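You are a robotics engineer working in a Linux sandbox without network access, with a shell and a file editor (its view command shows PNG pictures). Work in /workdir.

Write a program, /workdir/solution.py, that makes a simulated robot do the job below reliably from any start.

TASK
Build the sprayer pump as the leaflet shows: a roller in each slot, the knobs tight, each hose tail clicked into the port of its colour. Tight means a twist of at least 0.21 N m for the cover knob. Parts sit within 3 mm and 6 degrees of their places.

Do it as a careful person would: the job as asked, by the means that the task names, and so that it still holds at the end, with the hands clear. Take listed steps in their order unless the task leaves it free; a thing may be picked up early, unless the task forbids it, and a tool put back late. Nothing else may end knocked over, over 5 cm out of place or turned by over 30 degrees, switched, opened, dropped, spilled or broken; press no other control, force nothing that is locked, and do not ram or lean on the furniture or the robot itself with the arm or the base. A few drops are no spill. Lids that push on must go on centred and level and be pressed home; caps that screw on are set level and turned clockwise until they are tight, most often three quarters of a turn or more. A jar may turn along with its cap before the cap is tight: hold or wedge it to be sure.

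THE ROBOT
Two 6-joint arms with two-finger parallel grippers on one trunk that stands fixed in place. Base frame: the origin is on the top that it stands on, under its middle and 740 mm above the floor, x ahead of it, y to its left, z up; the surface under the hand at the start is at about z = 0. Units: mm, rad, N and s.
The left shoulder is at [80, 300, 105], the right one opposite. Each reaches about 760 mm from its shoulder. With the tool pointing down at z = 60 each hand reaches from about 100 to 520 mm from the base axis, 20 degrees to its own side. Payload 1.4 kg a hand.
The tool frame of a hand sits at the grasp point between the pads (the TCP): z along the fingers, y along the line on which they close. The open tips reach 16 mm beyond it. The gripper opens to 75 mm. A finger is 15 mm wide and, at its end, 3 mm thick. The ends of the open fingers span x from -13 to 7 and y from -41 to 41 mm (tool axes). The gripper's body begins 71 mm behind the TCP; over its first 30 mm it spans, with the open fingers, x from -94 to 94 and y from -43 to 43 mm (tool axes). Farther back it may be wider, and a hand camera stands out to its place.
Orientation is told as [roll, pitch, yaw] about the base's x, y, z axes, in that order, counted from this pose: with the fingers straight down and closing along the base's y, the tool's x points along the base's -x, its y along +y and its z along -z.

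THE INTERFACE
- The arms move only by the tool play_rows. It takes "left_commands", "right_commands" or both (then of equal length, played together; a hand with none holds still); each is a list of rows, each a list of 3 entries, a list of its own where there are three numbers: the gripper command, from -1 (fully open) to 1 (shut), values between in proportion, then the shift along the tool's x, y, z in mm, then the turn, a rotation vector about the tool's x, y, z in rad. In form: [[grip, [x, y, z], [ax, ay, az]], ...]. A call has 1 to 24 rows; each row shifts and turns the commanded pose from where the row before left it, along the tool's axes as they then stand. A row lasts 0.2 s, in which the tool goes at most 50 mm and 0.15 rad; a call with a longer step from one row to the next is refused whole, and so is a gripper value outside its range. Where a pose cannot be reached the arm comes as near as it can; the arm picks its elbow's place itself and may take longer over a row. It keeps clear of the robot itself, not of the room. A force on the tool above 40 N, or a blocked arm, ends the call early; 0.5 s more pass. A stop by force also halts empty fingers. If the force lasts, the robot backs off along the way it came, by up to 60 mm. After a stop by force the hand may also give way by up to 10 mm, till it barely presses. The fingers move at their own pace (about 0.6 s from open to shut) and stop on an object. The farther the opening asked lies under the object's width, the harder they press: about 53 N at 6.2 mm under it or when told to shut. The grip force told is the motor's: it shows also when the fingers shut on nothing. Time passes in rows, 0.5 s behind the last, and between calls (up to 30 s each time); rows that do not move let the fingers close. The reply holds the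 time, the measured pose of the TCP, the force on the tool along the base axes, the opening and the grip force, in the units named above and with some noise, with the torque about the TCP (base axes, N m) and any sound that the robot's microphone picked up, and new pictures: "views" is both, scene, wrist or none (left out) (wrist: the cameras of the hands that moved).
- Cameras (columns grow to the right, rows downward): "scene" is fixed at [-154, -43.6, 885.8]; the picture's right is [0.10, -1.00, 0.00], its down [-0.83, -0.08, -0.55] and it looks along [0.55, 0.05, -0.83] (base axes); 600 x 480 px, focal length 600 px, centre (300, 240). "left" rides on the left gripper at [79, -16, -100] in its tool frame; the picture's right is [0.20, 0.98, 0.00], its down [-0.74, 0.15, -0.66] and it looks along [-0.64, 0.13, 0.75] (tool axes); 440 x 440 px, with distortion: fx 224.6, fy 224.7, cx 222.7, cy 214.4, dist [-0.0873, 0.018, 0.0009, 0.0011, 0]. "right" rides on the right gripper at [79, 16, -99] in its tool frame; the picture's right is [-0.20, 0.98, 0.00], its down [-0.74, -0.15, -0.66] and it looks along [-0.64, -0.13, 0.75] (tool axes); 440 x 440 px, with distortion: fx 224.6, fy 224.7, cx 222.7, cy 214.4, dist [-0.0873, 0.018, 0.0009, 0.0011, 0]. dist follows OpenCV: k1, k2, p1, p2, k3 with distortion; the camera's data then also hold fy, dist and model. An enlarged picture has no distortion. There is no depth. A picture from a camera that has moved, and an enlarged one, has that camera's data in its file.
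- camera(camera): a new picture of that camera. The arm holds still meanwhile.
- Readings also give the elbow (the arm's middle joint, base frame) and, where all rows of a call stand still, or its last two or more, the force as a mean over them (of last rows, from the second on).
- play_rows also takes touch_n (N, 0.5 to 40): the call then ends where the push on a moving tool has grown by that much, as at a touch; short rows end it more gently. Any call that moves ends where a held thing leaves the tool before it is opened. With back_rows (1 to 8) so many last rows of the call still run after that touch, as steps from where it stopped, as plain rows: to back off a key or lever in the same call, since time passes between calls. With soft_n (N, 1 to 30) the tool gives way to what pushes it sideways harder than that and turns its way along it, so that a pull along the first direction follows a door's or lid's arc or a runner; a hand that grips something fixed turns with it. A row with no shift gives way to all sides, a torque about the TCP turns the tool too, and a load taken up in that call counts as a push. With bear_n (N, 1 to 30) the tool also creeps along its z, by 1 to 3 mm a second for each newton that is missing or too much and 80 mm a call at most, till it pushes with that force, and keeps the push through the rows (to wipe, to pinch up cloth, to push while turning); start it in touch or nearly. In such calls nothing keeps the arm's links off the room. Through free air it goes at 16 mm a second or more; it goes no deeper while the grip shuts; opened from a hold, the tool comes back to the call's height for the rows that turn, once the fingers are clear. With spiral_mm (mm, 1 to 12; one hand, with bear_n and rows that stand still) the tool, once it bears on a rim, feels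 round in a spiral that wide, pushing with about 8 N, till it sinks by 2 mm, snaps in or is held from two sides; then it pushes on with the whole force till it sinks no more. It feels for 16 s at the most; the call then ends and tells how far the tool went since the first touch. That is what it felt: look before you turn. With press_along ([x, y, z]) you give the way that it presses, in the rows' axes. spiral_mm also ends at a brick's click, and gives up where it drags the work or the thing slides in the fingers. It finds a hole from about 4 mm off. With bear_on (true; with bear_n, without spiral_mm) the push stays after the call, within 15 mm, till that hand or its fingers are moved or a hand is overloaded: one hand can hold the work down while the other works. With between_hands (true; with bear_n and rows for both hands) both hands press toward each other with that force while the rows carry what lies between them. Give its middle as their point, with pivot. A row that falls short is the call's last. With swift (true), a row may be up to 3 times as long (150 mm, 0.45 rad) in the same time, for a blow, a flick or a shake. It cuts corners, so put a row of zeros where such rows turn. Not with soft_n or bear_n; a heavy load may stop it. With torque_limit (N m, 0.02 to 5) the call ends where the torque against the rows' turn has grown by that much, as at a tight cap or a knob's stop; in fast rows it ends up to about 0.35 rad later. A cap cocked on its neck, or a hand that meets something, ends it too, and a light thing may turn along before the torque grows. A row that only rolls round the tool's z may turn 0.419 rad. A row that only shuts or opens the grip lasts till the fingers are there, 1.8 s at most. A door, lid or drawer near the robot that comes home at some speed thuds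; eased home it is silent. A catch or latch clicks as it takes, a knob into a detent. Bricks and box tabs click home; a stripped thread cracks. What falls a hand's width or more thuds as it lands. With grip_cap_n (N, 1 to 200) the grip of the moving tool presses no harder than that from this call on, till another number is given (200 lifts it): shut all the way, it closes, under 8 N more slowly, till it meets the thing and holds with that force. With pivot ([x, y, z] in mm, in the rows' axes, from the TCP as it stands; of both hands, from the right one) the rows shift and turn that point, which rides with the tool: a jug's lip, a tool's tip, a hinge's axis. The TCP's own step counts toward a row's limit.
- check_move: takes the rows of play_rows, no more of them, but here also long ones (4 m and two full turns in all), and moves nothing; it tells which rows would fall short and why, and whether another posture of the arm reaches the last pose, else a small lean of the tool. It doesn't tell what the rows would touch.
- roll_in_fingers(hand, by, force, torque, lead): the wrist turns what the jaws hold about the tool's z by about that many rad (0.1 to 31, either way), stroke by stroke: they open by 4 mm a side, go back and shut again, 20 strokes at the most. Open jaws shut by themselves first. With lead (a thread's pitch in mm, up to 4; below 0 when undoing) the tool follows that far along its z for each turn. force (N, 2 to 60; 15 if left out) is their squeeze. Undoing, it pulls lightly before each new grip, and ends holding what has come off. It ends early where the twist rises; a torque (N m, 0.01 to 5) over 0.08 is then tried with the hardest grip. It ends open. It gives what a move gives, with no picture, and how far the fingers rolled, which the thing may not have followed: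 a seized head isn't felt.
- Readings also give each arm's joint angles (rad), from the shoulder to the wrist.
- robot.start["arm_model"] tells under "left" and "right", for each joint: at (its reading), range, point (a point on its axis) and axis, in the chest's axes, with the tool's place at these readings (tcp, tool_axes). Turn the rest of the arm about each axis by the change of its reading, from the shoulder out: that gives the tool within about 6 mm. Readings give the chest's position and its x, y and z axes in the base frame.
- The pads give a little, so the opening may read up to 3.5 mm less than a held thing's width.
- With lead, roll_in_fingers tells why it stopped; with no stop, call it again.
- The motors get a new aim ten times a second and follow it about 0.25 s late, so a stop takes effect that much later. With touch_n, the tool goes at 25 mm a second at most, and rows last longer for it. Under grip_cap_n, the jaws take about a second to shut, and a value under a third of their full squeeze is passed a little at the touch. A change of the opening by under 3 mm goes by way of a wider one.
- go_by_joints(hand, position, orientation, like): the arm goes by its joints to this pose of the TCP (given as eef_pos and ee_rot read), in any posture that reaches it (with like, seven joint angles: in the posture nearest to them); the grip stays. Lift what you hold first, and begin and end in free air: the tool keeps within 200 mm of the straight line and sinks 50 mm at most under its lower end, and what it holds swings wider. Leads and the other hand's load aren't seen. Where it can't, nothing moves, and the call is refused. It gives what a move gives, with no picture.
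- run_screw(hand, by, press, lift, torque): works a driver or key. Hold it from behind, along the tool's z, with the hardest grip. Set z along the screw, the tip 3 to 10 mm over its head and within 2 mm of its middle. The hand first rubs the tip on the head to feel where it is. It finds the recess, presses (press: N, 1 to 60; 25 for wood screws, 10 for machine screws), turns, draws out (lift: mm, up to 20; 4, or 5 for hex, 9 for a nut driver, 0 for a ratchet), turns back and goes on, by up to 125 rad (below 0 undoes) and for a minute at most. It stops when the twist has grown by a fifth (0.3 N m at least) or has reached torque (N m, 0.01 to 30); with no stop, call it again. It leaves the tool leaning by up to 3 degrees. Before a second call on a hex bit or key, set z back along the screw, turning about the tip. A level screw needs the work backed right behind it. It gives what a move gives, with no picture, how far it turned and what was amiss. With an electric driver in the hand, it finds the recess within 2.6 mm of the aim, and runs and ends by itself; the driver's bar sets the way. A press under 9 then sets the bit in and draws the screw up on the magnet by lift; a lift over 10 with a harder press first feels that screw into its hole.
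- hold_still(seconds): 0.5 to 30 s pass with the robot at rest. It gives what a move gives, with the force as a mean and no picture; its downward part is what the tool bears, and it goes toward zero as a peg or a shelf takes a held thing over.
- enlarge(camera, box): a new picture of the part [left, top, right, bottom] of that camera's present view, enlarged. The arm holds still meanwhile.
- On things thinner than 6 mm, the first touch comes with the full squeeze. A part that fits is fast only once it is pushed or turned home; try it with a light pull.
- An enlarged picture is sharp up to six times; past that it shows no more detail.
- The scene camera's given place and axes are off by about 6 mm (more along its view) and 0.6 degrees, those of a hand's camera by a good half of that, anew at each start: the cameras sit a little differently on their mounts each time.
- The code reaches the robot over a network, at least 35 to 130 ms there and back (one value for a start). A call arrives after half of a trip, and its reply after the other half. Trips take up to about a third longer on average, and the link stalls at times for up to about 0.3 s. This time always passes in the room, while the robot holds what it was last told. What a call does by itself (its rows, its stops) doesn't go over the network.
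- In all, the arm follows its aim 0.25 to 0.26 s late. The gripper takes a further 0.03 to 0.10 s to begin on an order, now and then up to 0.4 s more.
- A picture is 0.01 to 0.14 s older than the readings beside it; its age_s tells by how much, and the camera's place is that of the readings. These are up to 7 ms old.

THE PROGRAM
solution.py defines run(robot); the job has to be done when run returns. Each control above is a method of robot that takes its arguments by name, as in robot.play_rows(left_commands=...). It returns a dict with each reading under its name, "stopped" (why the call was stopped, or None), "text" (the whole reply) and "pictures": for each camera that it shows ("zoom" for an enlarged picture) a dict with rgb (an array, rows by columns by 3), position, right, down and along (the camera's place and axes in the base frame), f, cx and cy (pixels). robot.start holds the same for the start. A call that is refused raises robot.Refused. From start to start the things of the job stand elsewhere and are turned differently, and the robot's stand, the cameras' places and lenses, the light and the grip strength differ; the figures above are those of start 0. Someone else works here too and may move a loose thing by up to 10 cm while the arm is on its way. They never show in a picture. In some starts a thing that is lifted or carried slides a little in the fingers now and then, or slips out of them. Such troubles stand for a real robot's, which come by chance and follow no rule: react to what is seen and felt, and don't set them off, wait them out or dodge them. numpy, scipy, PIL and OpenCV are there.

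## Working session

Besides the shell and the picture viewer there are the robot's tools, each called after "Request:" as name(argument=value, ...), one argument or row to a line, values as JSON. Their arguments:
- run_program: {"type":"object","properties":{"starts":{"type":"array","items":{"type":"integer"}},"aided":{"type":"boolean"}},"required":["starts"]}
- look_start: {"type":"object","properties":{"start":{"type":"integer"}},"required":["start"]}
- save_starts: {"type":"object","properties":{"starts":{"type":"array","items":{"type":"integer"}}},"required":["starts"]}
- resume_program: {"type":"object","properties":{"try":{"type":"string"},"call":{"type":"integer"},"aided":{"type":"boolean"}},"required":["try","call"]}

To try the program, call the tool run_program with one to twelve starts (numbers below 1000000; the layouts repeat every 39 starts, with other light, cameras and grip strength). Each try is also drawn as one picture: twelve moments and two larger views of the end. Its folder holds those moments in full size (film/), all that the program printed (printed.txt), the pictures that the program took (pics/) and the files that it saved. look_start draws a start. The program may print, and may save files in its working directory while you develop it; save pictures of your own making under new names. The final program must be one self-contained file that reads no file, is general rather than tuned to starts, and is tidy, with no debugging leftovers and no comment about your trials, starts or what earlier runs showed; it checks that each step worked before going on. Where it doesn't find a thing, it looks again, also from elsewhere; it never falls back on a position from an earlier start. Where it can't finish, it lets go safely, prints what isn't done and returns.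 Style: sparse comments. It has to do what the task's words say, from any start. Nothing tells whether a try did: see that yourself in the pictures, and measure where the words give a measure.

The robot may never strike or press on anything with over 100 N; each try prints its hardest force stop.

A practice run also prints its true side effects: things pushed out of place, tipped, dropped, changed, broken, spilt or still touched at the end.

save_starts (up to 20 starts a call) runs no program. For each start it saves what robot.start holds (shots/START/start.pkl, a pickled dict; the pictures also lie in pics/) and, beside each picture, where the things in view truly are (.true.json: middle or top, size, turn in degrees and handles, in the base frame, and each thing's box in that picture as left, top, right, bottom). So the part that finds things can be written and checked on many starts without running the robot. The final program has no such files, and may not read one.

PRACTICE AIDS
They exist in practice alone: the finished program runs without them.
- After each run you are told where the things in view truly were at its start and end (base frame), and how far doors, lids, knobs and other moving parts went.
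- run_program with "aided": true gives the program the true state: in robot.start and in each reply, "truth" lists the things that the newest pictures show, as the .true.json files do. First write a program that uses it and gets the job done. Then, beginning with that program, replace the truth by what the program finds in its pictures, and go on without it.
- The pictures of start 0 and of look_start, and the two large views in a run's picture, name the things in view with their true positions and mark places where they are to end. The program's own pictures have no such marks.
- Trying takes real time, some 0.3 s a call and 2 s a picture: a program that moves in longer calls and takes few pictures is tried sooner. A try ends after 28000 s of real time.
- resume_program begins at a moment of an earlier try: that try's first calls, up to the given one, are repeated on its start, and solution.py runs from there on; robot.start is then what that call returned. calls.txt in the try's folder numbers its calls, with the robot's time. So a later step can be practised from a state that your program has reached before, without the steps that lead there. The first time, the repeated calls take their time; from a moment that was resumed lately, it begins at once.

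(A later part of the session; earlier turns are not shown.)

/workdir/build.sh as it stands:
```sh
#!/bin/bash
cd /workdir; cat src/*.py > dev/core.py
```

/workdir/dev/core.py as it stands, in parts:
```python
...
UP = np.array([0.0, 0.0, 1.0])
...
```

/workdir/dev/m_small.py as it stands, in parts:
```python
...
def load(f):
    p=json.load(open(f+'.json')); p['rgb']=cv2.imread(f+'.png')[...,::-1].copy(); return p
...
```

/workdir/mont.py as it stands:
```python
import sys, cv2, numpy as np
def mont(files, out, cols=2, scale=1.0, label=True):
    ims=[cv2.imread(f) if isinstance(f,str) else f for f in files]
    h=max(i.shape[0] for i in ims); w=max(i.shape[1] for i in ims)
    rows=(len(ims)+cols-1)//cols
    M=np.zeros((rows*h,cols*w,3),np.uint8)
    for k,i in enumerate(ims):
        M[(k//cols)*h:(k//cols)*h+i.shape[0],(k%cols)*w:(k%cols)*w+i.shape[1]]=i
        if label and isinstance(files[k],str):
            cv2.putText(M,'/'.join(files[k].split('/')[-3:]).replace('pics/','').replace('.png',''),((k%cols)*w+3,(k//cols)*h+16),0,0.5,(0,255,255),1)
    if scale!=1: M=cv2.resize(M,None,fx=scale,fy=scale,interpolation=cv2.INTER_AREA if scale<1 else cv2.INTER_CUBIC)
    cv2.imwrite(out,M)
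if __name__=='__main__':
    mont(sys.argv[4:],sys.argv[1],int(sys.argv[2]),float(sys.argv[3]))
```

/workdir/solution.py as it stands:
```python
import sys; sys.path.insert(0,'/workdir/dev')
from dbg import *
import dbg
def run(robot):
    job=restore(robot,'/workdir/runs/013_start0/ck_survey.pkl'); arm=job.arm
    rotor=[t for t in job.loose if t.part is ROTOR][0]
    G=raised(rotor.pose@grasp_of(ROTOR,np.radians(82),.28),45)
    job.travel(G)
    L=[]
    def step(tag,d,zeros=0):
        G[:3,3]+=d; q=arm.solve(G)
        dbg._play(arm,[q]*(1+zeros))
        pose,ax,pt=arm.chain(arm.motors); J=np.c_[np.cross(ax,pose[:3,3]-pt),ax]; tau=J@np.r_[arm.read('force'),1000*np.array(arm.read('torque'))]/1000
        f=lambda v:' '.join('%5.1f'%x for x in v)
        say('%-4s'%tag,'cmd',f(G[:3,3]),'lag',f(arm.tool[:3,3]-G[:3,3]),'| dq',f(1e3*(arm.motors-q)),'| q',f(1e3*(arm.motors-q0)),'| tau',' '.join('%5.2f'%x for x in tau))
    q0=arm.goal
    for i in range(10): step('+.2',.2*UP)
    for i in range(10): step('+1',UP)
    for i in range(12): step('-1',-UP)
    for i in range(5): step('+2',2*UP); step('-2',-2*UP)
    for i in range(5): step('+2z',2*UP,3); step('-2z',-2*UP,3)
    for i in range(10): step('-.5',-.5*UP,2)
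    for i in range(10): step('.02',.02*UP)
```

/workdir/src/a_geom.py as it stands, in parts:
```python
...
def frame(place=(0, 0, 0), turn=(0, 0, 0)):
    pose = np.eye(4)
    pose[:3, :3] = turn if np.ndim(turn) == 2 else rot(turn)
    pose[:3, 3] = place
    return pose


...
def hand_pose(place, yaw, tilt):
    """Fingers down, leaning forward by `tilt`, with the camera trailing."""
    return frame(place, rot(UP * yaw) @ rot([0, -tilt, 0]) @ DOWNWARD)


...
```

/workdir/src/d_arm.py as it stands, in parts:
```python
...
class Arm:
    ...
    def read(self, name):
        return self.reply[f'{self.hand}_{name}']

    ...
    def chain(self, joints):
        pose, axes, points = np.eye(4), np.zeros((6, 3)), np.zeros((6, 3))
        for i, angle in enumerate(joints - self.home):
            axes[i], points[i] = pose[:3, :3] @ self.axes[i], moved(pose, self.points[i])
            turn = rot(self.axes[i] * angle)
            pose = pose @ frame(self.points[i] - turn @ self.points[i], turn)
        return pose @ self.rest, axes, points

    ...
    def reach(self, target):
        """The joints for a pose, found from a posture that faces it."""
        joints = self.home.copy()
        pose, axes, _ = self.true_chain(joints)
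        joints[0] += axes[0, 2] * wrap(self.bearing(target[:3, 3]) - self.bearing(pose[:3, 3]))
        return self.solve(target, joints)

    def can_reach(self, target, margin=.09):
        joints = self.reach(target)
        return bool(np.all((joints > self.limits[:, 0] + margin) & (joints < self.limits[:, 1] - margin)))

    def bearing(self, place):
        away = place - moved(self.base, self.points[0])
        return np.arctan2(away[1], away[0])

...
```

Request:
resume_program(
  try="013_start0",
  call=49,
)

```text
start 0: the program crashed; ended at 83 s after 0 calls; force stops 0; side effects: none; picture: runs/014_start0/film.png
truly, at the start (base frame, mm): rotor middle [537.0, 134.0, 60.0], turned -135.0 degrees; roller middle [527.0, 258.0, 30.0], turned -135.0 degrees; roller middle [491.0, 223.0, 30.0], turned -135.0 degrees; roller middle [456.0, 187.0, 30.0], turned -135.0 degrees; roller middle [490.0, 295.0, 30.0], turned -135.0 degrees; roller middle [455.0, 260.0, 30.0], turned -135.0 degrees; roller middle [419.0, 224.0, 30.0], turned -135.0 degrees; pump cover middle [261.0, -140.0, 39.0], turned -135.0 degrees; bearing middle [329.0, 166.0, 24.0], turned -135.0 degrees; cover knob middle [202.0, -4.0, 26.0], turned -135.0 degrees; cover knob middle [158.0, -47.0, 26.0], turned -135.0 degrees; cover knob middle [114.0, -91.0, 26.0], turned -135.0 degrees; green hose tail middle [279.0, 117.0, 43.0], turned -135.0 degrees; red hose tail middle [237.0, 74.0, 43.0], turned -135.0 degrees; lid middle [315.0, -428.0, 173.0], turned -135.0 degrees; spray can middle [315.0, -428.0, 89.0], turned -135.0 degrees
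truly, at the end (base frame, mm): rotor middle [537.0, 134.0, 60.0], turned -135.0 degrees; roller middle [527.0, 258.0, 30.0], turned -135.0 degrees; roller middle [456.0, 187.0, 30.0], turned -135.0 degrees; roller middle [490.0, 295.0, 30.0], turned -135.0 degrees; roller middle [455.0, 260.0, 30.0], turned -135.0 degrees; roller middle [419.0, 224.0, 30.0], turned -135.0 degrees; pump cover middle [261.0, -140.0, 39.0], turned -135.0 degrees; bearing middle [329.0, 166.0, 24.0], turned -135.0 degrees; cover knob middle [202.0, -4.0, 26.0], turned -135.0 degrees; cover knob middle [158.0, -47.0, 26.0], turned -135.0 degrees; cover knob middle [114.0, -91.0, 26.0], turned -135.0 degrees; green hose tail middle [279.0, 117.0, 43.0], turned -135.0 degrees; red hose tail middle [237.0, 74.0, 43.0], turned -135.0 degrees; lid middle [315.0, -428.0, 173.0], turned -135.0 degrees; spray can middle [315.0, -428.0, 89.0], turned -135.0 degrees; pump body middle [370.0, 40.0, 49.0], turned -135.0 degrees
Traceback (most recent call last):
  File "solution.py", line 8, in run
    job.travel(G)
    ~~~~~~~~~~^^^
  File "/workdir/dev/core.py", line 763, in travel
    if not arm.sweep(*(arm.eased(raised(pose, rise)) for pose, rise in ends if rise > 0), target):
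           ~~~~~~~~~^^^^^^^^^^^^^^^^^^^^^^^^^^^^^^^^^^^^^^^^^^^^^^^^^^^^^^^^^^^^^^^^^^^^^^^^^^^^^
  File "/workdir/dev/core.py", line 508, in sweep
    raise Failure('a place is out of reach')
core.Failure: a place is out of reach
```

```bash
cd /workdir; cat $(ls -d runs/* | tail -1)/dbg.txt | cut -c1-200
```

```text
cat: runs/014_start0/dbg.txt: No such file or directory
```

```bash
cd /workdir; sed -i 's/G=raised(rotor.pose@grasp_of(ROTOR,np.radians(82),.28),45)/G=arm.eased(raised(rotor.pose@grasp_of(ROTOR,np.radians(82),.35),45))/' solution.py; cat > dev/last.sh <<'E'
#!/bin/bash
cat $(ls -d /workdir/runs/* | tail -1)/dbg.txt | cut -c1-${1:-230}
E
chmod +x dev/last.sh
```

```text
(no output)
```

Request:
resume_program(
  try="013_start0",
  call=49,
)

```text
start 0: the program crashed; ended at 100 s after 18 calls; force stops 0; side effects: none; picture: runs/015_start0/film.png
truly, at the start (base frame, mm): rotor middle [537.0, 134.0, 60.0], turned -135.0 degrees; roller middle [527.0, 258.0, 30.0], turned -135.0 degrees; roller middle [491.0, 223.0, 30.0], turned -135.0 degrees; roller middle [456.0, 187.0, 30.0], turned -135.0 degrees; roller middle [490.0, 295.0, 30.0], turned -135.0 degrees; roller middle [455.0, 260.0, 30.0], turned -135.0 degrees; roller middle [419.0, 224.0, 30.0], turned -135.0 degrees; pump cover middle [261.0, -140.0, 39.0], turned -135.0 degrees; bearing middle [329.0, 166.0, 24.0], turned -135.0 degrees; cover knob middle [202.0, -4.0, 26.0], turned -135.0 degrees; cover knob middle [158.0, -47.0, 26.0], turned -135.0 degrees; cover knob middle [114.0, -91.0, 26.0], turned -135.0 degrees; green hose tail middle [279.0, 117.0, 43.0], turned -135.0 degrees; red hose tail middle [237.0, 74.0, 43.0], turned -135.0 degrees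; lid middle [315.0, -428.0, 173.0], turned -135.0 degrees; spray can middle [315.0, -428.0, 89.0], turned -135.0 degrees
truly, at the end (base frame, mm): rotor middle [537.0, 134.0, 60.0], turned -135.0 degrees; roller middle [527.0, 258.0, 30.0], turned -135.0 degrees; roller middle [491.0, 223.0, 30.0], turned -135.0 degrees; roller middle [456.0, 187.0, 30.0], turned -135.0 degrees; roller middle [455.0, 260.0, 30.0], turned -135.0 degrees; roller middle [419.0, 224.0, 30.0], turned -135.0 degrees; pump cover middle [261.0, -140.0, 39.0], turned -135.0 degrees; bearing middle [329.0, 166.0, 24.0], turned -135.0 degrees; cover knob middle [202.0, -4.0, 26.0], turned -135.0 degrees; cover knob middle [158.0, -47.0, 26.0], turned -135.0 degrees; cover knob middle [114.0, -91.0, 26.0], turned -135.0 degrees; green hose tail middle [279.0, 117.0, 43.0], turned -135.0 degrees; red hose tail middle [237.0, 74.0, 43.0], turned -135.0 degrees; lid middle [315.0, -428.0, 173.0], turned -135.0 degrees; spray can middle [315.0, -428.0, 89.0], turned -135.0 degrees; pump body middle [370.0, 40.0, 49.0], turned -135.0 degrees
Traceback (most recent call last):
  File "solution.py", line 18, in run
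    for i in range(10): step('+1',UP)
                        ~~~~^^^^^^^^^
  File "solution.py", line 12, in step
    dbg._play(arm,[q]*(1+zeros))
    ~~~~~~~~~^^^^^^^^^^^^^^^^^^^
  File "/workdir/dev/core.py", line 487, in play
    raise Failure('a move is out of reach')
core.Failure: a move is out of reach
```

```bash
/workdir/dev/last.sh
```

```text
  50   87.7 n20 at -185.0  54.7 132.3 lag   2.5  -3.1  -3.7 |  -1.5  -0.5   0.6 F  -2.6   8.9   2.8 Tz 0.07 s0 -1.0 w 75.0 0.0  
+.2  cmd -187.6  57.8 136.2 lag   1.4  -1.7  -2.8 | dq  -0.2  22.0 -32.6  27.5   5.2  10.1 | q  -0.2  23.1 -35.5  29.4   5.2  10.1 | tau  0.39  1.53  1.07  0.49 -0.10  0.12
+.2  cmd -187.6  57.8 136.4 lag   1.2  -1.6  -3.1 | dq   0.4  18.8 -25.9  22.9   7.1  10.7 | q   0.4  21.1 -32.0  26.6   7.1  10.7 | tau  0.75  1.20  0.76  0.25 -0.19  0.14
+.2  cmd -187.6  57.8 136.6 lag   1.2  -1.5  -3.2 | dq   0.2  17.9 -23.7  21.6   7.0  10.6 | q   0.2  21.3 -32.8  27.3   7.0  10.5 | tau  0.51  1.57  1.05  0.41 -0.09  0.09
+.2  cmd -187.6  57.8 136.8 lag   1.1  -1.3  -3.0 | dq   0.1  18.6 -24.5  21.8   7.0  10.5 | q   0.1  23.2 -36.8  29.4   7.0  10.5 | tau  0.35  0.98  0.67  0.30 -0.05  0.08
+.2  cmd -187.6  57.8 137.0 lag   1.0  -1.1  -3.1 | dq   0.1  18.0 -23.0  20.9   7.0  10.5 | q   0.1  23.8 -38.4  30.4   7.0  10.5 | tau  0.12  0.87  0.56  0.20  0.00  0.08
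+.2  cmd -187.6  57.8 137.2 lag  -0.1   0.9   0.8 | dq  -0.5  21.1 -42.6  22.6   5.1   9.6 | q  -0.5  28.2 -61.2  34.1   5.1   9.6 | tau -0.08  1.56  1.79  1.60  0.07  0.22
+.2  cmd -187.6  57.8 137.4 lag  -0.0   0.7   0.3 | dq  -0.3  16.6 -33.6  16.1   6.3  10.3 | q  -0.3  24.9 -55.4  29.6   6.3  10.3 | tau  0.60  1.41  2.13  2.27 -0.14  0.34
+.2  cmd -187.6  57.8 137.6 lag  -1.2   1.6   2.4 | dq  -2.1  18.6 -42.9  17.3   4.2   8.3 | q  -2.1  28.2 -68.0  32.8   4.1   8.2 | tau  0.39  1.34  2.32  2.65 -0.04  0.32
+.2  cmd -187.6  57.8 137.8 lag  -1.3   1.5   2.8 | dq  -0.6  15.3 -39.2  14.7   5.8  10.1 | q  -0.7  26.2 -67.7  32.3   5.8  10.1 | tau -0.00  1.44  2.36  2.62  0.06  0.31
+.2  cmd -187.6  57.8 138.0 lag  -1.6   2.3   3.1 | dq  -1.8  28.3 -64.1  26.8   5.4   9.0 | q  -1.8  40.5 -96.0  46.4   5.4   9.0 | tau  0.38  1.24  2.18  2.56 -0.09  0.35
+1   cmd -187.6  57.8 139.0 lag  -1.6   1.9   2.1 | dq  -2.4  24.1 -52.4  21.3   4.1   8.0 | q  -2.4  43.4 -102.0  51.6   4.0   8.0 | tau  0.31 -0.29  0.09  0.38 -0.03  0.11
+1   cmd -187.6  57.8 140.0 lag  -1.0   0.8   0.4 | dq  -2.0   0.0  -2.1  -5.8   5.8  10.3 | q  -2.1  27.0 -70.9  35.9   5.8  10.3 | tau  0.54  1.28  1.96  2.11 -0.10  0.30
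+1   cmd -187.6  57.8 141.0 lag  -2.4   3.5   3.3 | dq  -1.2  19.5 -46.4   8.7   6.5  10.7 | q  -1.3  55.2 -136.3  63.0   6.5  10.7 | tau  0.54  0.39  1.09  1.52 -0.13  0.23
+1   cmd -187.6  57.8 142.0 lag  -1.5   1.8   0.9 | dq  -1.1  17.0 -34.4  10.4   5.9   9.1 | q  -1.2  62.9 -148.3  78.6   5.9   9.0 | tau -0.06 -0.57 -0.81 -0.91  0.06 -0.04
+1   cmd -187.6  57.8 143.0 lag  -1.2   1.1  -0.7 | dq  -0.9  -0.3   3.6 -10.2   6.0   9.3 | q  -1.0  57.6 -138.6  74.1   6.0   9.2 | tau  0.43 -0.14 -0.65 -1.00 -0.09  0.01
+1   cmd -187.6  57.8 144.0 lag  -1.8   2.3   2.8 | dq  -1.8   7.2 -21.7  -0.8   5.7   9.5 | q  -2.0  81.0 -199.7 103.4   5.6   9.4 | tau  0.26 -0.10  0.63  1.22 -0.05  0.21
+1   cmd -187.6  57.8 145.0 lag  -1.2   1.3   2.5 | dq  -1.6 -10.5  13.9 -15.2   6.1   9.8 | q  -1.7  92.4 -227.0 122.7   6.0   9.7 | tau  0.33 -0.17  0.51  1.10 -0.09  0.19
```

```bash
cd /workdir; cat > dev/t11.py <<'E'
import sys,glob; sys.path.insert(0,'/workdir/dev')
import dbg; from dbg import *; dbg.SAVE=False
job,_,_=pickle.load(open('runs/013_start0/ck_survey.pkl','rb')); arm=job.arm
print(arm.limits.T, arm.home, arm.points)
def span(q):
    p,ax,pt=arm.chain(q); return norm(pt[3]-pt[1])
for j2 in np.arange(-.2,2.2,.2):
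    q=arm.home.copy(); q[2]=j2; print('%.1f %.1f'%(j2,span(q)),end=' | ')
print()
for name,p in(('rotor',(-185,58,76)),('rotor+35',(-185,58,111)),('pump',(0,-5,86)),('pump+60',(0,-5,146)),('roll far',(-265,-37,35)),('roll far+40',(-265,-37,75)),('cover',(204,43,40)),('cover+40',(204,43,80)),('coverpl',(0,-5,135)),('ystud',(0,55,87)),('ystud+25',(0,55,112)),('slot',(12,16,68)),('slot+35',(12,16,103)),('knob3',(274,-82,27))):
  p=np.array(p,float); b=arm.bearing(p)
  for dy in(0,1,1.6):
    out=[]
    for tilt in np.arange(0,.7,.1):
        q=arm.reach(hand_pose(p,b+dy,tilt)@frame(-16*UP)); out.append('%5.2f/%4.2f'%(q[2],q[3]))
    print('%-12s'%name,dy,*out)
E
python3 dev/t11.py
```

```text
[[-2.58 -1.54  0.03 -1.54  0.03 -2.06]
 [ 3.02  2.06  3.05  1.54  3.11  2.06]] [0.   0.43 1.28 1.42 1.56 0.01] [[ 60.  300.   64.3]
 [ 80.  299.9 105.2]
 [190.7 299.4 344.9]
 [441.7 298.2 370.3]
 [481.8 298.1 296.6]
 [442.6 297.9 261. ]]
-0.2 503.9 | 0.0 512.6 | 0.2 516.2 | 0.4 514.7 | 0.6 508.0 | 0.8 496.2 | 1.0 479.5 | 1.2 458.0 | 1.4 431.9 | 1.6 401.6 | 1.8 367.2 | 2.0 329.1 | 2.2 287.8 | 
rotor        0   nan/ nan   nan/ nan   nan/ nan  0.57/1.34  0.95/1.06  1.20/0.84  1.40/0.65
rotor        1   nan/ nan   nan/ nan   nan/ nan   nan/ nan  0.53/1.45  0.78/1.28  0.94/1.15
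rotor        1.6   nan/ nan   nan/ nan   nan/ nan   nan/ nan   nan/ nan   nan/ nan   nan/ nan
rotor+35     0   nan/ nan   nan/ nan   nan/ nan   nan/ nan  0.72/1.24  1.03/0.99  1.26/0.78
rotor+35     1   nan/ nan   nan/ nan   nan/ nan   nan/ nan   nan/ nan  0.35/1.56  0.71/1.33
rotor+35     1.6   nan/ nan   nan/ nan   nan/ nan   nan/ nan   nan/ nan   nan/ nan   nan/ nan
pump         0  0.97/1.48  1.17/1.31  1.34/1.15  1.50/1.00  1.65/0.85  1.79/0.71  1.92/0.56
pump         1  1.13/1.41  1.23/1.33  1.32/1.25  1.41/1.17  1.49/1.10  1.56/1.03  1.64/0.96
pump         1.6  1.31/1.35  1.30/1.36  1.30/1.37  1.29/1.39  1.27/1.41  1.26/1.44  1.24/1.48
pump+60      0  0.31/1.92  0.80/1.60  1.03/1.42  1.23/1.25  1.39/1.09  1.55/0.94  1.69/0.80
pump+60      1  0.75/1.72  0.89/1.61  1.01/1.51  1.11/1.43  1.21/1.35  1.30/1.27  1.39/1.20
pump+60      1.6  1.00/1.62  0.98/1.63  0.97/1.64  0.96/1.66  0.94/1.68  0.93/1.72  0.91/1.75
roll far     0   nan/ nan  0.64/1.41  0.98/1.17  1.21/0.97  1.40/0.78  1.57/0.60  1.73/0.43
roll far     1  0.53/1.56  0.78/1.39  0.94/1.27  1.08/1.16  1.19/1.06  1.30/0.97  1.39/0.88
roll far     1.6  0.92/1.38  0.91/1.39  0.90/1.40  0.88/1.42  0.86/1.45  0.83/1.49  0.78/1.54
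roll far+40  0   nan/ nan   nan/ nan  0.75/1.35  1.04/1.13  1.26/0.93  1.45/0.75  1.61/0.58
roll far+40  1   nan/ nan  0.37/1.68  0.70/1.47  0.88/1.34  1.02/1.23  1.14/1.13  1.25/1.03
roll far+40  1.6  0.67/1.58  0.66/1.59  0.64/1.61  0.61/1.64  0.57/1.67  0.52/1.72  0.43/1.80
cover        0   nan/ nan  0.52/1.48  0.92/1.20  1.16/1.00  1.36/0.81  1.54/0.63  1.70/0.45
cover        1   nan/ nan  0.70/1.44  0.88/1.31  1.03/1.20  1.15/1.09  1.26/1.00  1.35/0.91
cover        1.6  0.85/1.42  0.85/1.43  0.84/1.44  0.82/1.46  0.79/1.49  0.76/1.53  0.71/1.58
cover+40     0   nan/ nan   nan/ nan  0.66/1.41  0.99/1.16  1.22/0.96  1.41/0.78  1.58/0.60
cover+40     1   nan/ nan   nan/ nan  0.60/1.52  0.81/1.38  0.97/1.26  1.10/1.16  1.21/1.06
cover+40     1.6  0.56/1.65  0.54/1.66  0.51/1.68  0.47/1.71  0.40/1.76   nan/ nan   nan/ nan
coverpl      0  0.57/1.76  0.89/1.54  1.10/1.36  1.28/1.20  1.45/1.05  1.60/0.90  1.74/0.75
coverpl      1  0.84/1.65  0.97/1.55  1.08/1.46  1.18/1.38  1.27/1.30  1.36/1.23  1.44/1.15
coverpl      1.6  1.07/1.56  1.06/1.57  1.04/1.59  1.03/1.60  1.02/1.63  1.00/1.66  0.98/1.70
ystud        0   nan/ nan  0.36/1.66  0.86/1.34  1.11/1.13  1.31/0.95  1.49/0.77  1.65/0.60
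ystud        1   nan/ nan  0.61/1.58  0.82/1.44  0.97/1.33  1.09/1.23  1.20/1.14  1.30/1.05
ystud        1.6  0.79/1.55  0.78/1.56  0.77/1.58  0.75/1.60  0.72/1.63  0.69/1.67  0.64/1.72
ystud+25     0   nan/ nan   nan/ nan  0.65/1.48  0.97/1.25  1.20/1.05  1.39/0.87  1.56/0.70
ystud+25     1   nan/ nan   nan/ nan  0.59/1.60  0.80/1.46  0.95/1.34  1.08/1.24  1.19/1.15
ystud+25     1.6  0.56/1.72  0.53/1.73  0.50/1.76  0.46/1.79  0.40/1.84   nan/ nan   nan/ nan
slot         0  0.86/1.48  1.09/1.29  1.29/1.12  1.45/0.96  1.61/0.81  1.76/0.65  1.89/0.50
slot         1  1.05/1.40  1.16/1.31  1.26/1.22  1.36/1.14  1.44/1.06  1.52/0.99  1.60/0.91
slot         1.6  1.25/1.33  1.24/1.33  1.23/1.35  1.22/1.36  1.21/1.39  1.19/1.42  1.17/1.46
slot+35      0  0.58/1.69  0.91/1.45  1.13/1.27  1.31/1.10  1.48/0.94  1.63/0.79  1.78/0.63
slot+35      1  0.86/1.57  0.99/1.46  1.10/1.37  1.20/1.28  1.30/1.20  1.39/1.12  1.47/1.05
slot+35      1.6  1.09/1.47  1.08/1.48  1.07/1.49  1.06/1.51  1.04/1.54  1.02/1.57  1.00/1.61
knob3        0  1.21/1.24  1.38/1.08  1.54/0.93  1.68/0.78  1.82/0.63  1.96/0.48  2.08/0.32
knob3        1  1.34/1.19  1.43/1.11  1.52/1.03  1.60/0.95  1.67/0.88  1.74/0.81  1.81/0.74
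knob3        1.6  1.50/1.13  1.50/1.14  1.49/1.15  1.49/1.17  1.47/1.19  1.45/1.22  1.43/1.26
```

```bash
cd /workdir; python3 - <<'E'
s=open('src/d_arm.py').read()
s=s.replace('''    def can_reach(self, target, margin=.09):
        joints = self.reach(target)
        return bool(np.all((joints > self.limits[:, 0] + margin) & (joints < self.limits[:, 1] - margin)))
''','''    def can_reach(self, target):
        """In reach, off the joint limits, and with the elbow bent enough for fine work."""
        joints = self.reach(target)
        return bool(np.all((joints > self.limits[:, 0] + .08) & (joints < self.limits[:, 1] - .08))) and joints[2] > .8
''')
open('src/d_arm.py','w').write(s)
E
./build.sh; sed -i 's/G=arm.eased(raised(rotor.pose@grasp_of(ROTOR,np.radians(82),.35),45))/G=hand_pose((0,-5,130),1.6,.3)/' solution.py
```

```text
(no output)
```

Request:
resume_program(
  try="013_start0",
  call=49,
)

```text
start 0: the program ran to its end; ended at 150 s after 73 calls; force stops 0; side effects: none; picture: runs/016_start0/film.png
truly, at the start (base frame, mm): rotor middle [537.0, 134.0, 60.0], turned -135.0 degrees; roller middle [527.0, 258.0, 30.0], turned -135.0 degrees; roller middle [491.0, 223.0, 30.0], turned -135.0 degrees; roller middle [456.0, 187.0, 30.0], turned -135.0 degrees; roller middle [490.0, 295.0, 30.0], turned -135.0 degrees; roller middle [455.0, 260.0, 30.0], turned -135.0 degrees; roller middle [419.0, 224.0, 30.0], turned -135.0 degrees; pump cover middle [261.0, -140.0, 39.0], turned -135.0 degrees; bearing middle [329.0, 166.0, 24.0], turned -135.0 degrees; cover knob middle [202.0, -4.0, 26.0], turned -135.0 degrees; cover knob middle [158.0, -47.0, 26.0], turned -135.0 degrees; cover knob middle [114.0, -91.0,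 26.0], turned -135.0 degrees; green hose tail middle [279.0, 117.0, 43.0], turned -135.0 degrees; red hose tail middle [237.0, 74.0, 43.0], turned -135.0 degrees; lid middle [315.0, -428.0, 173.0], turned -135.0 degrees; spray can middle [315.0, -428.0, 89.0], turned -135.0 degrees
truly, at the end (base frame, mm): rotor middle [537.0, 134.0, 60.0], turned -135.0 degrees; roller middle [491.0, 223.0, 30.0], turned -135.0 degrees; roller middle [456.0, 187.0, 30.0], turned -135.0 degrees; roller middle [455.0, 260.0, 30.0], turned -135.0 degrees; roller middle [419.0, 224.0, 30.0], turned -135.0 degrees; pump cover middle [261.0, -140.0, 39.0], turned -135.0 degrees; bearing middle [329.0, 166.0, 24.0], turned -135.0 degrees; cover knob middle [202.0, -4.0, 26.0], turned -135.0 degrees; cover knob middle [158.0, -47.0, 26.0], turned -135.0 degrees; cover knob middle [114.0, -91.0, 26.0], turned -135.0 degrees; green hose tail middle [279.0, 117.0, 43.0], turned -135.0 degrees; red hose tail middle [237.0, 74.0, 43.0], turned -135.0 degrees; pump body middle [370.0, 40.0, 49.0], turned -135.0 degrees; sprayer pump board middle [357.0, 53.0, 15.0], turned -135.0 degrees; lid middle [315.0, -428.0, 173.0], turned -135.0 degrees; spray can middle [315.0, -428.0, 89.0], turned -135.0 degrees
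```

```bash
/workdir/dev/last.sh
```

```text
  50   85.8 n11 at  -0.1  -6.3 133.6 lag  -0.1  -1.3   3.6 |  -0.4   0.2   0.5 F   1.4   0.0   3.4 Tz 0.08 s0 -1.0 w 75.0 0.0  
+.2  cmd   0.0  -5.0 130.2 lag  -0.2  -0.9   3.3 | dq  -1.4   2.3 -16.1  16.6   5.3   6.5 | q  -1.4   2.4 -17.0  17.5   5.3   6.5 | tau  0.18 -0.88 -0.59  0.05 -0.02  0.10
+.2  cmd   0.0  -5.0 130.4 lag  -0.2  -1.2   2.7 | dq  -0.9   0.5 -11.6  14.0   5.4   7.0 | q  -0.9   0.7 -13.4  15.6   5.4   7.0 | tau  0.36 -1.00 -0.95 -0.24 -0.12  0.10
+.2  cmd   0.0  -5.0 130.6 lag  -0.5  -1.4   1.9 | dq  -2.2   1.5  -9.6  13.0   5.1   5.7 | q  -2.2   1.8 -12.3  15.5   5.1   5.7 | tau  0.29 -1.40 -1.23 -0.25 -0.08  0.07
+.2  cmd   0.0  -5.0 130.8 lag  -0.5  -1.2   1.7 | dq  -1.2   2.1  -9.2  12.0   4.8   4.7 | q  -1.3   2.5 -12.9  15.3   4.8   4.7 | tau  0.13 -0.84 -0.90 -0.28 -0.01  0.03
+.2  cmd   0.0  -5.0 131.0 lag  -0.5  -1.3   1.4 | dq  -1.1   1.7  -7.9  11.1   4.9   4.9 | q  -1.1   2.2 -12.4  15.2   4.9   4.8 | tau  0.02 -0.83 -0.86 -0.26  0.02  0.04
+.2  cmd   0.0  -5.0 131.2 lag  -0.5  -1.3   1.1 | dq  -1.0   1.6  -6.5   9.8   4.9   4.9 | q  -1.1   2.1 -12.0  14.8   4.9   4.8 | tau  0.01 -0.66 -0.80 -0.33  0.04  0.06
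+.2  cmd   0.0  -5.0 131.4 lag  -0.5  -0.8   1.5 | dq  -1.5   1.8  -8.2   9.3   4.6   4.5 | q  -1.6   2.5 -14.6  15.1   4.6   4.4 | tau  0.10  1.17  2.92  2.19 -0.03  0.10
+.2  cmd   0.0  -5.0 131.6 lag  -0.6  -0.5   1.6 | dq  -2.0   2.2  -8.9   8.6   7.3   6.9 | q  -2.1   2.9 -16.3  15.2   7.3   6.8 | tau  0.32  1.05  2.58  1.90 -0.12  0.13
+.2  cmd   0.0  -5.0 131.8 lag  -0.7   0.4   2.3 | dq  -1.2   2.4 -11.5   7.0   6.7   5.8 | q  -1.2   3.2 -19.8  14.5   6.7   5.8 | tau  0.20  1.04  2.85  2.22 -0.05  0.12
+.2  cmd   0.0  -5.0 132.0 lag  -1.0   0.4   2.1 | dq  -2.8   2.3 -10.6   6.1   6.5   5.2 | q  -2.9   3.1 -19.8  14.5   6.5   5.2 | tau  0.12 -0.40 -0.06  0.22 -0.01  0.09
+1   cmd   0.0  -5.0 133.0 lag  -1.0   0.4   1.0 | dq  -2.8   1.7  -5.5   1.6   6.6   5.3 | q  -2.9   3.1 -19.3  14.0   6.5   5.2 | tau  0.27 -0.21  0.02  0.19 -0.06  0.09
+1   cmd   0.0  -5.0 134.0 lag  -1.0   0.6   0.2 | dq  -1.6   1.8  -2.3  -1.6   6.6   5.4 | q  -1.8   3.6 -20.8  15.0   6.6   5.3 | tau -0.03  1.75  2.89  1.75  0.05  0.05
+1   cmd   0.0  -5.0 135.0 lag  -1.0   0.9  -0.6 | dq  -2.1   0.8   2.4  -7.4   6.3   5.0 | q  -2.3   3.2 -20.8  13.4   6.3   4.8 | tau  0.30  1.20  2.18  1.36 -0.05  0.07
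+1   cmd   0.0  -5.0 136.0 lag  -1.1   2.4   1.0 | dq  -0.9   2.4  -5.4  -4.2   5.9   4.3 | q  -1.1   5.3 -33.3  20.9   5.9   4.1 | tau  0.31  1.12  2.51  1.77 -0.09  0.10
+1   cmd   0.0  -5.0 137.0 lag  -1.1   2.1   1.5 | dq  -0.6   1.4  -6.4  -2.2   6.0   4.6 | q  -0.8   4.9 -39.1  27.1   6.0   4.4 | tau  0.02  1.10  2.72  2.00  0.02  0.08
+1   cmd   0.0  -5.0 138.0 lag  -1.1   2.1   1.9 | dq  -2.5   0.6  -6.8  -2.0   6.0   4.7 | q  -2.8   4.6 -44.3  31.5   5.9   4.4 | tau  0.37  1.35  2.74  1.89 -0.11  0.18
+1   cmd   0.0  -5.0 139.0 lag  -1.0   1.7   1.5 | dq  -0.1  -1.2  -3.1  -3.9   6.1   5.1 | q  -0.4   3.4 -45.4  33.8   6.0   4.8 | tau  0.25  1.60  2.82  1.77 -0.09  0.09
+1   cmd   0.0  -5.0 140.0 lag  -1.0   1.6   0.6 | dq  -0.2  -2.0   1.7  -7.8   6.1   5.0 | q  -0.6   3.2 -45.5  34.1   6.0   4.6 | tau -0.10  1.25  2.71  1.89  0.07  0.06
+1   cmd   0.0  -5.0 141.0 lag  -1.0   1.7  -0.0 | dq  -2.6   1.0   0.3  -6.5   6.1   4.5 | q  -3.0   6.9 -51.8  39.7   6.0   4.2 | tau -0.03  1.52  2.77  1.78  0.03  0.10
+1   cmd   0.0  -5.0 142.0 lag  -1.1   1.9   0.3 | dq   0.8  -1.9   2.5  -9.7   6.3   6.0 | q   0.4   4.6 -54.5  40.7   6.2   5.6 | tau  0.23  1.38  3.02  2.12 -0.04  0.12
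-1   cmd   0.0  -5.0 141.0 lag  -1.1   2.8   2.5 | dq   0.1   3.4 -12.5  -0.1   6.1   5.3 | q  -0.3   9.2 -64.5  46.1   6.0   4.9 | tau -0.24 -0.80 -0.50 -0.01  0.14  0.04
-1   cmd   0.0  -5.0 140.0 lag  -1.1   2.2   2.6 | dq  -0.9   3.6 -13.4   2.7   5.9   4.3 | q  -1.2   8.8 -60.6  44.6   5.8   4.0 | tau  0.36 -0.92 -0.54  0.08 -0.14  0.08
-1   cmd   0.0  -5.0 139.0 lag  -0.9   1.0   1.7 | dq  -0.3   4.6 -12.0   7.4   4.5   4.7 | q  -0.6   9.2 -54.4  45.1   4.4   4.4 | tau -0.30 -0.98 -1.09 -0.44  0.19 -0.00
-1   cmd   0.0  -5.0 138.0 lag  -0.9   0.2   1.6 | dq  -1.8   4.9 -12.4  10.4   4.8   5.1 | q  -2.1   8.9 -49.9  43.9   4.8   4.9 | tau  0.14 -0.75 -0.87 -0.37 -0.02  0.08
-1   cmd   0.0  -5.0 137.0 lag  -0.8  -1.0   0.7 | dq   0.0   5.1  -9.9  11.7   5.0   4.9 | q  -0.2   8.5 -42.6  41.0   5.0   4.7 | tau  0.03 -0.81 -1.17 -0.59  0.02  0.03
-1   cmd   0.0  -5.0 136.0 lag  -0.8  -0.6   1.3 | dq  -0.9   5.0 -12.4  12.3   5.2   6.0 | q  -1.1   7.9 -40.3  37.4   5.2   5.8 | tau  0.35 -0.59 -1.00 -0.58 -0.11  0.11
-1   cmd   0.0  -5.0 135.0 lag  -1.0  -1.0   0.6 | dq  -3.3   6.0 -10.9  12.8   5.0   4.6 | q  -3.5   8.4 -34.1  33.7   4.9   4.4 | tau  0.19 -0.92 -1.60 -0.96  0.01  0.07
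-1   cmd   0.0  -5.0 134.0 lag  -1.0  -1.4   0.3 | dq  -0.9   6.1 -10.0  13.8   6.5   5.9 | q  -1.1   7.9 -28.5  30.4   6.5   5.7 | tau  0.18 -1.17 -1.97 -1.18 -0.03  0.08
-1   cmd   0.0  -5.0 133.0 lag  -1.0  -1.7   0.3 | dq  -3.1   6.0 -10.5  15.3   5.2   4.8 | q  -3.2   7.4 -24.3  27.8   5.2   4.7 | tau  0.14 -1.05 -2.45 -1.77 -0.02  0.07
-1   cmd   0.0  -5.0 132.0 lag  -1.0  -1.9  -1.0 | dq  -2.3   4.5  -4.0  10.4   5.5   5.5 | q  -2.3   5.4 -13.2  18.7   5.4   5.5 | tau  0.09 -0.71 -2.49 -2.02  0.01  0.07
-1   cmd   0.0  -5.0 131.0 lag  -1.0  -1.7  -1.6 | dq  -2.0   6.2  -3.6   9.3   5.3   4.8 | q  -2.1   6.6  -8.2  13.5   5.3   4.7 | tau  0.42 -0.66 -2.55 -2.10 -0.14  0.09
-1   cmd   0.0  -5.0 130.0 lag  -1.1  -1.0  -0.8 | dq  -2.3   7.5  -8.0  10.4   5.1   4.5 | q  -2.3   7.5  -8.0  10.4   5.1   4.5 | tau -0.17 -0.89 -2.13 -1.47  0.05  0.06
+2   cmd   0.0  -5.0 132.0 lag  -1.1  -0.4  -2.3 | dq  -1.0   5.1   1.3  -0.5   4.7   4.0 | q  -1.0   6.0  -8.0   7.9   4.7   3.9 | tau -0.23  1.18  1.15  0.37  0.15  0.05
-2   cmd   0.0  -5.0 130.0 lag  -1.1  -0.4  -0.3 | dq  -1.7   6.2  -8.1   7.9   5.0   5.2 | q  -1.7   6.2  -8.1   7.9   5.0   5.2 | tau  0.31 -0.04 -1.30 -1.30 -0.06  0.01
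+2   cmd   0.0  -5.0 132.0 lag  -1.1  -0.3  -2.2 | dq  -2.4   5.4   0.5   0.0   4.8   4.5 | q  -2.5   6.3  -8.7   8.3   4.8   4.5 | tau  0.25  1.06  0.80  0.07 -0.09  0.11
-2   cmd   0.0  -5.0 130.0 lag  -1.1  -0.8  -0.9 | dq  -2.9   7.2  -7.2   9.9   4.9   4.0 | q  -2.9   7.2  -7.2   9.9   4.9   4.0 | tau  0.18 -0.75 -2.26 -1.75 -0.04  0.04
+2   cmd   0.0  -5.0 132.0 lag  -1.1  -0.1  -1.9 | dq  -2.0   5.1  -0.5   0.4   4.9   4.9 | q  -2.1   6.0  -9.7   8.7   4.9   4.8 | tau -0.15  0.94  1.15  0.52  0.09  0.03
-2   cmd   0.0  -5.0 130.0 lag  -1.2  -0.2   0.2 | dq   0.4   5.6  -9.6   9.0   5.0   5.3 | q   0.4   5.6  -9.6   9.0   5.0   5.3 | tau  0.13 -0.68 -1.56 -1.11 -0.01  0.06
+2   cmd   0.0  -5.0 132.0 lag  -1.2   0.5  -1.2 | dq  -0.5   6.0  -4.0   0.9   4.6   4.5 | q  -0.6   6.9 -13.2   9.2   4.6   4.4 | tau -0.15  1.16  1.58  0.81  0.09  0.04
-2   cmd   0.0  -5.0 130.0 lag  -1.2   0.5   0.7 | dq  -1.4   8.1 -13.9  10.7   5.1   5.5 | q  -1.4   8.1 -13.9  10.7   5.1   5.5 | tau -0.05 -0.88 -1.51 -0.92  0.08  0.02
+2   cmd   0.0  -5.0 132.0 lag  -1.2   0.4  -1.3 | dq  -1.9   5.6  -3.0   0.4   4.8   5.0 | q  -2.0   6.5 -12.2   8.7   4.8   5.0 | tau -0.04  0.99  0.81  0.17  0.07  0.06
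-2   cmd   0.0  -5.0 130.0 lag  -1.2  -0.2   0.0 | dq  -1.0   5.8  -9.1   8.2   5.2   5.9 | q  -1.0   5.8  -9.1   8.2   5.2   5.9 | tau -0.04 -0.59 -1.72 -1.35  0.09  0.04
+2z  cmd   0.0  -5.0 132.0 lag  -1.3   1.7   0.1 | dq  -1.6   7.4 -10.0   2.5   4.1   3.5 | q  -1.7   8.3 -19.2  10.8   4.1   3.4 | tau  0.13  1.29  2.30  1.47 -0.06  0.10
-2z  cmd   0.0  -5.0 130.0 lag  -1.2   0.9   1.0 | dq  -0.1   8.0 -14.7   9.7   4.8   4.8 | q  -0.1   8.0 -14.7   9.7   4.8   4.8 | tau -0.12 -0.84 -1.21 -0.62  0.07  0.05
+2z  cmd   0.0  -5.0 132.0 lag  -1.3   2.2   0.5 | dq  -1.5   7.9 -12.0   2.1   4.0   3.6 | q  -1.6   8.8 -21.2  10.4   4.0   3.5 | tau  0.18  1.19  2.40  1.64 -0.06  0.08
-2z  cmd   0.0  -5.0 130.0 lag  -1.3   1.7   2.0 | dq  -0.7   7.6 -18.0   8.3   4.3   4.3 | q  -0.7   7.6 -18.0   8.3   4.3   4.3 | tau -0.25 -0.65 -0.35  0.10  0.15 -0.01
+2z  cmd   0.0  -5.0 132.0 lag  -1.3   2.6   1.3 | dq  -1.5   6.5 -13.3   0.7   3.8   3.7 | q  -1.6   7.4 -22.5   9.0   3.8   3.6 | tau -0.03  1.15  2.38  1.60  0.08  0.09
-2z  cmd   0.0  -5.0 130.0 lag  -1.2   0.7   0.8 | dq  -1.0   8.6 -14.6  10.8   5.6   4.0 | q  -1.0   8.6 -14.6  10.8   5.6   4.0 | tau -0.11 -0.79 -1.86 -1.33  0.07  0.03
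+2z  cmd   0.0  -5.0 132.0 lag  -1.2   1.4  -0.1 | dq  -1.7   7.2  -9.0   2.7   4.2   3.4 | q  -1.7   8.1 -18.2  11.1   4.2   3.4 | tau  0.07  0.89  1.46  0.87 -0.01  0.06
-2z  cmd   0.0  -5.0 130.0 lag  -1.2   1.3   1.7 | dq  -2.2   7.8 -17.5  10.6   4.6   4.8 | q  -2.2   7.8 -17.5  10.6   4.6   4.8 | tau -0.14 -0.22 -0.49 -0.35  0.11  0.02
+2z  cmd   0.0  -5.0 132.0 lag  -1.4   1.7  -0.1 | dq  -3.8   7.7  -9.6   1.8   3.8   2.4 | q  -3.8   8.6 -18.8  10.1   3.8   2.3 | tau  0.40  1.01  1.89  1.24 -0.16  0.14
-2z  cmd   0.0  -5.0 130.0 lag  -1.4   1.8   1.9 | dq  -3.8   9.1 -19.1  10.0   3.8   2.3 | q  -3.8   9.1 -19.1  10.0   3.8   2.3 | tau  0.56  0.30  0.87  0.69 -0.19  0.18
-.5  cmd   0.0  -5.0 129.5 lag  -1.3   0.4   1.1 | dq  -2.7   6.8 -14.2  10.4   4.6   4.3 | q  -2.7   6.6 -11.9   8.3   4.6   4.3 | tau -0.02 -0.62 -1.09 -0.65 -0.01  0.07
-.5  cmd   0.0  -5.0 129.0 lag  -1.3  -0.2   0.7 | dq  -2.6   7.6 -13.7  12.0   4.8   4.3 | q  -2.6   7.1  -9.1   7.9   4.8   4.4 | tau  0.32 -0.66 -1.34 -0.85 -0.10  0.10
-.5  cmd   0.0  -5.0 128.5 lag  -1.3  -0.5   0.3 | dq  -1.4   7.8 -12.6  12.7   4.7   3.5 | q  -1.4   7.2  -5.7   6.5   4.7   3.6 | tau -0.08 -0.97 -1.76 -1.08  0.06  0.06
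-.5  cmd   0.0  -5.0 128.0 lag  -1.2  -0.9  -0.6 | dq  -3.5   7.8  -9.2  11.3   4.8   3.4 | q  -3.4   6.9  -0.1   3.1   4.8   3.5 | tau  0.14 -1.00 -2.11 -1.43 -0.03  0.08
-.5  cmd   0.0  -5.0 127.5 lag  -1.3  -0.7  -0.4 | dq  -3.6   7.8 -10.3  11.4   4.7   3.3 | q  -3.6   6.8   1.1   1.1   4.7   3.4 | tau  0.08 -1.00 -1.91 -1.24  0.04  0.03
-.5  cmd   0.0  -5.0 127.0 lag  -1.2  -1.2  -1.6 | dq  -2.7   6.5  -4.2   7.7   5.0   4.2 | q  -2.6   5.3   9.4  -4.7   5.0   4.3 | tau  0.30 -0.59 -1.78 -1.37 -0.08  0.07
-.5  cmd   0.0  -5.0 126.5 lag  -1.3  -1.0  -2.4 | dq  -1.4   7.0  -1.7   4.7   4.8   3.5 | q  -1.3   5.6  14.1  -9.8   4.8   3.6 | tau  0.07 -0.74 -2.44 -1.91  0.01  0.08
-.5  cmd   0.0  -5.0 126.0 lag  -1.3  -1.1  -1.9 | dq  -1.2   6.8  -3.5   6.6   4.8   3.7 | q  -1.1   5.3  14.6  -9.9   4.9   3.8 | tau -0.03 -0.52 -2.07 -1.72  0.07  0.01
-.5  cmd   0.0  -5.0 125.5 lag  -1.3  -1.1  -1.4 | dq  -1.2   7.0  -5.7   8.7   4.8   3.7 | q  -1.1   5.3  14.6  -9.9   4.9   3.8 | tau  0.12 -0.77 -2.22 -1.67 -0.01  0.01
-.5  cmd   0.0  -5.0 125.0 lag  -1.3  -1.1  -0.9 | dq  -1.5   6.9  -7.6  10.6   4.8   3.4 | q  -1.3   5.0  14.9 -10.0   4.8   3.6 | tau  0.14 -0.69 -2.14 -1.67 -0.03  0.03
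.02  cmd   0.0  -5.0 125.0 lag  -1.3  -1.2  -1.0 | dq  -1.3   6.6  -7.1  10.4   4.8   3.6 | q  -1.1   4.7  15.4 -10.1   4.9   3.8 | tau -0.16 -0.45 -1.89 -1.56  0.11  0.03
.02  cmd   0.0  -5.0 125.0 lag  -1.3  -1.2  -1.0 | dq  -1.3   6.6  -7.0  10.3   4.8   3.6 | q  -1.1   4.7  15.4 -10.1   4.9   3.8 | tau -0.02 -0.21 -1.41 -1.23  0.05  0.00
.02  cmd   0.0  -5.0 125.1 lag  -1.3  -1.2  -1.0 | dq  -1.3   6.6  -6.9  10.2   4.8   3.6 | q  -1.1   4.7  15.4 -10.1   4.9   3.8 | tau  0.01 -0.23 -1.60 -1.41  0.03  0.01
.02  cmd   0.0  -5.0 125.1 lag  -1.3  -1.2  -1.0 | dq  -1.3   6.6  -6.8  10.2   4.8   3.6 | q  -1.1   4.7  15.4 -10.1   4.9   3.8 | tau -0.01 -0.42 -1.49 -1.17  0.05  0.07
.02  cmd   0.0  -5.0 125.1 lag  -1.3  -1.2  -1.1 | dq  -1.3   6.6  -6.7  10.1   4.8   3.6 | q  -1.1   4.7  15.4 -10.1   4.9   3.8 | tau  0.41 -0.13 -1.08 -0.96 -0.15  0.06
.02  cmd   0.0  -5.0 125.1 lag  -1.3  -1.2  -1.1 | dq  -1.3   6.5  -6.6  10.0   4.8   3.6 | q  -1.1   4.7  15.4 -10.1   4.9   3.8 | tau -0.13 -0.07 -1.21 -1.14  0.10  0.00
.02  cmd   0.0  -5.0 125.1 lag  -1.3  -1.2  -1.1 | dq  -1.3   6.5  -6.5   9.9   4.8   3.6 | q  -1.1   4.7  15.4 -10.1   4.9   3.8 | tau  0.06 -0.36 -1.37 -1.10  0.00  0.05
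.02  cmd   0.0  -5.0 125.2 lag  -1.3  -1.2  -1.1 | dq  -1.3   6.5  -6.4   9.8   4.8   3.6 | q  -1.1   4.7  15.4 -10.1   4.9   3.8 | tau  0.22  0.23 -0.88 -0.99 -0.05  0.06
.02  cmd   0.0  -5.0 125.2 lag  -1.3  -1.2  -1.1 | dq  -1.3   6.5  -6.4   9.8   4.8   3.6 | q  -1.1   4.7  15.4 -10.1   4.9   3.8 | tau -0.06 -0.16 -1.07 -0.94  0.10  0.01
.02  cmd   0.0  -5.0 125.2 lag  -1.3  -1.1  -1.1 | dq  -1.5   6.8  -6.7   9.8   4.8   3.5 | q  -1.3   5.0  14.9 -10.0   4.8   3.6 | tau -0.16 -0.84 -1.81 -1.22  0.10  0.03
```

```bash
cd /workdir; python3 mont.py tmp/a.png 3 1.3 runs/013_start0/v/02[5-9].jpg runs/013_start0/v/030.jpg
```

```text
(no output)
```

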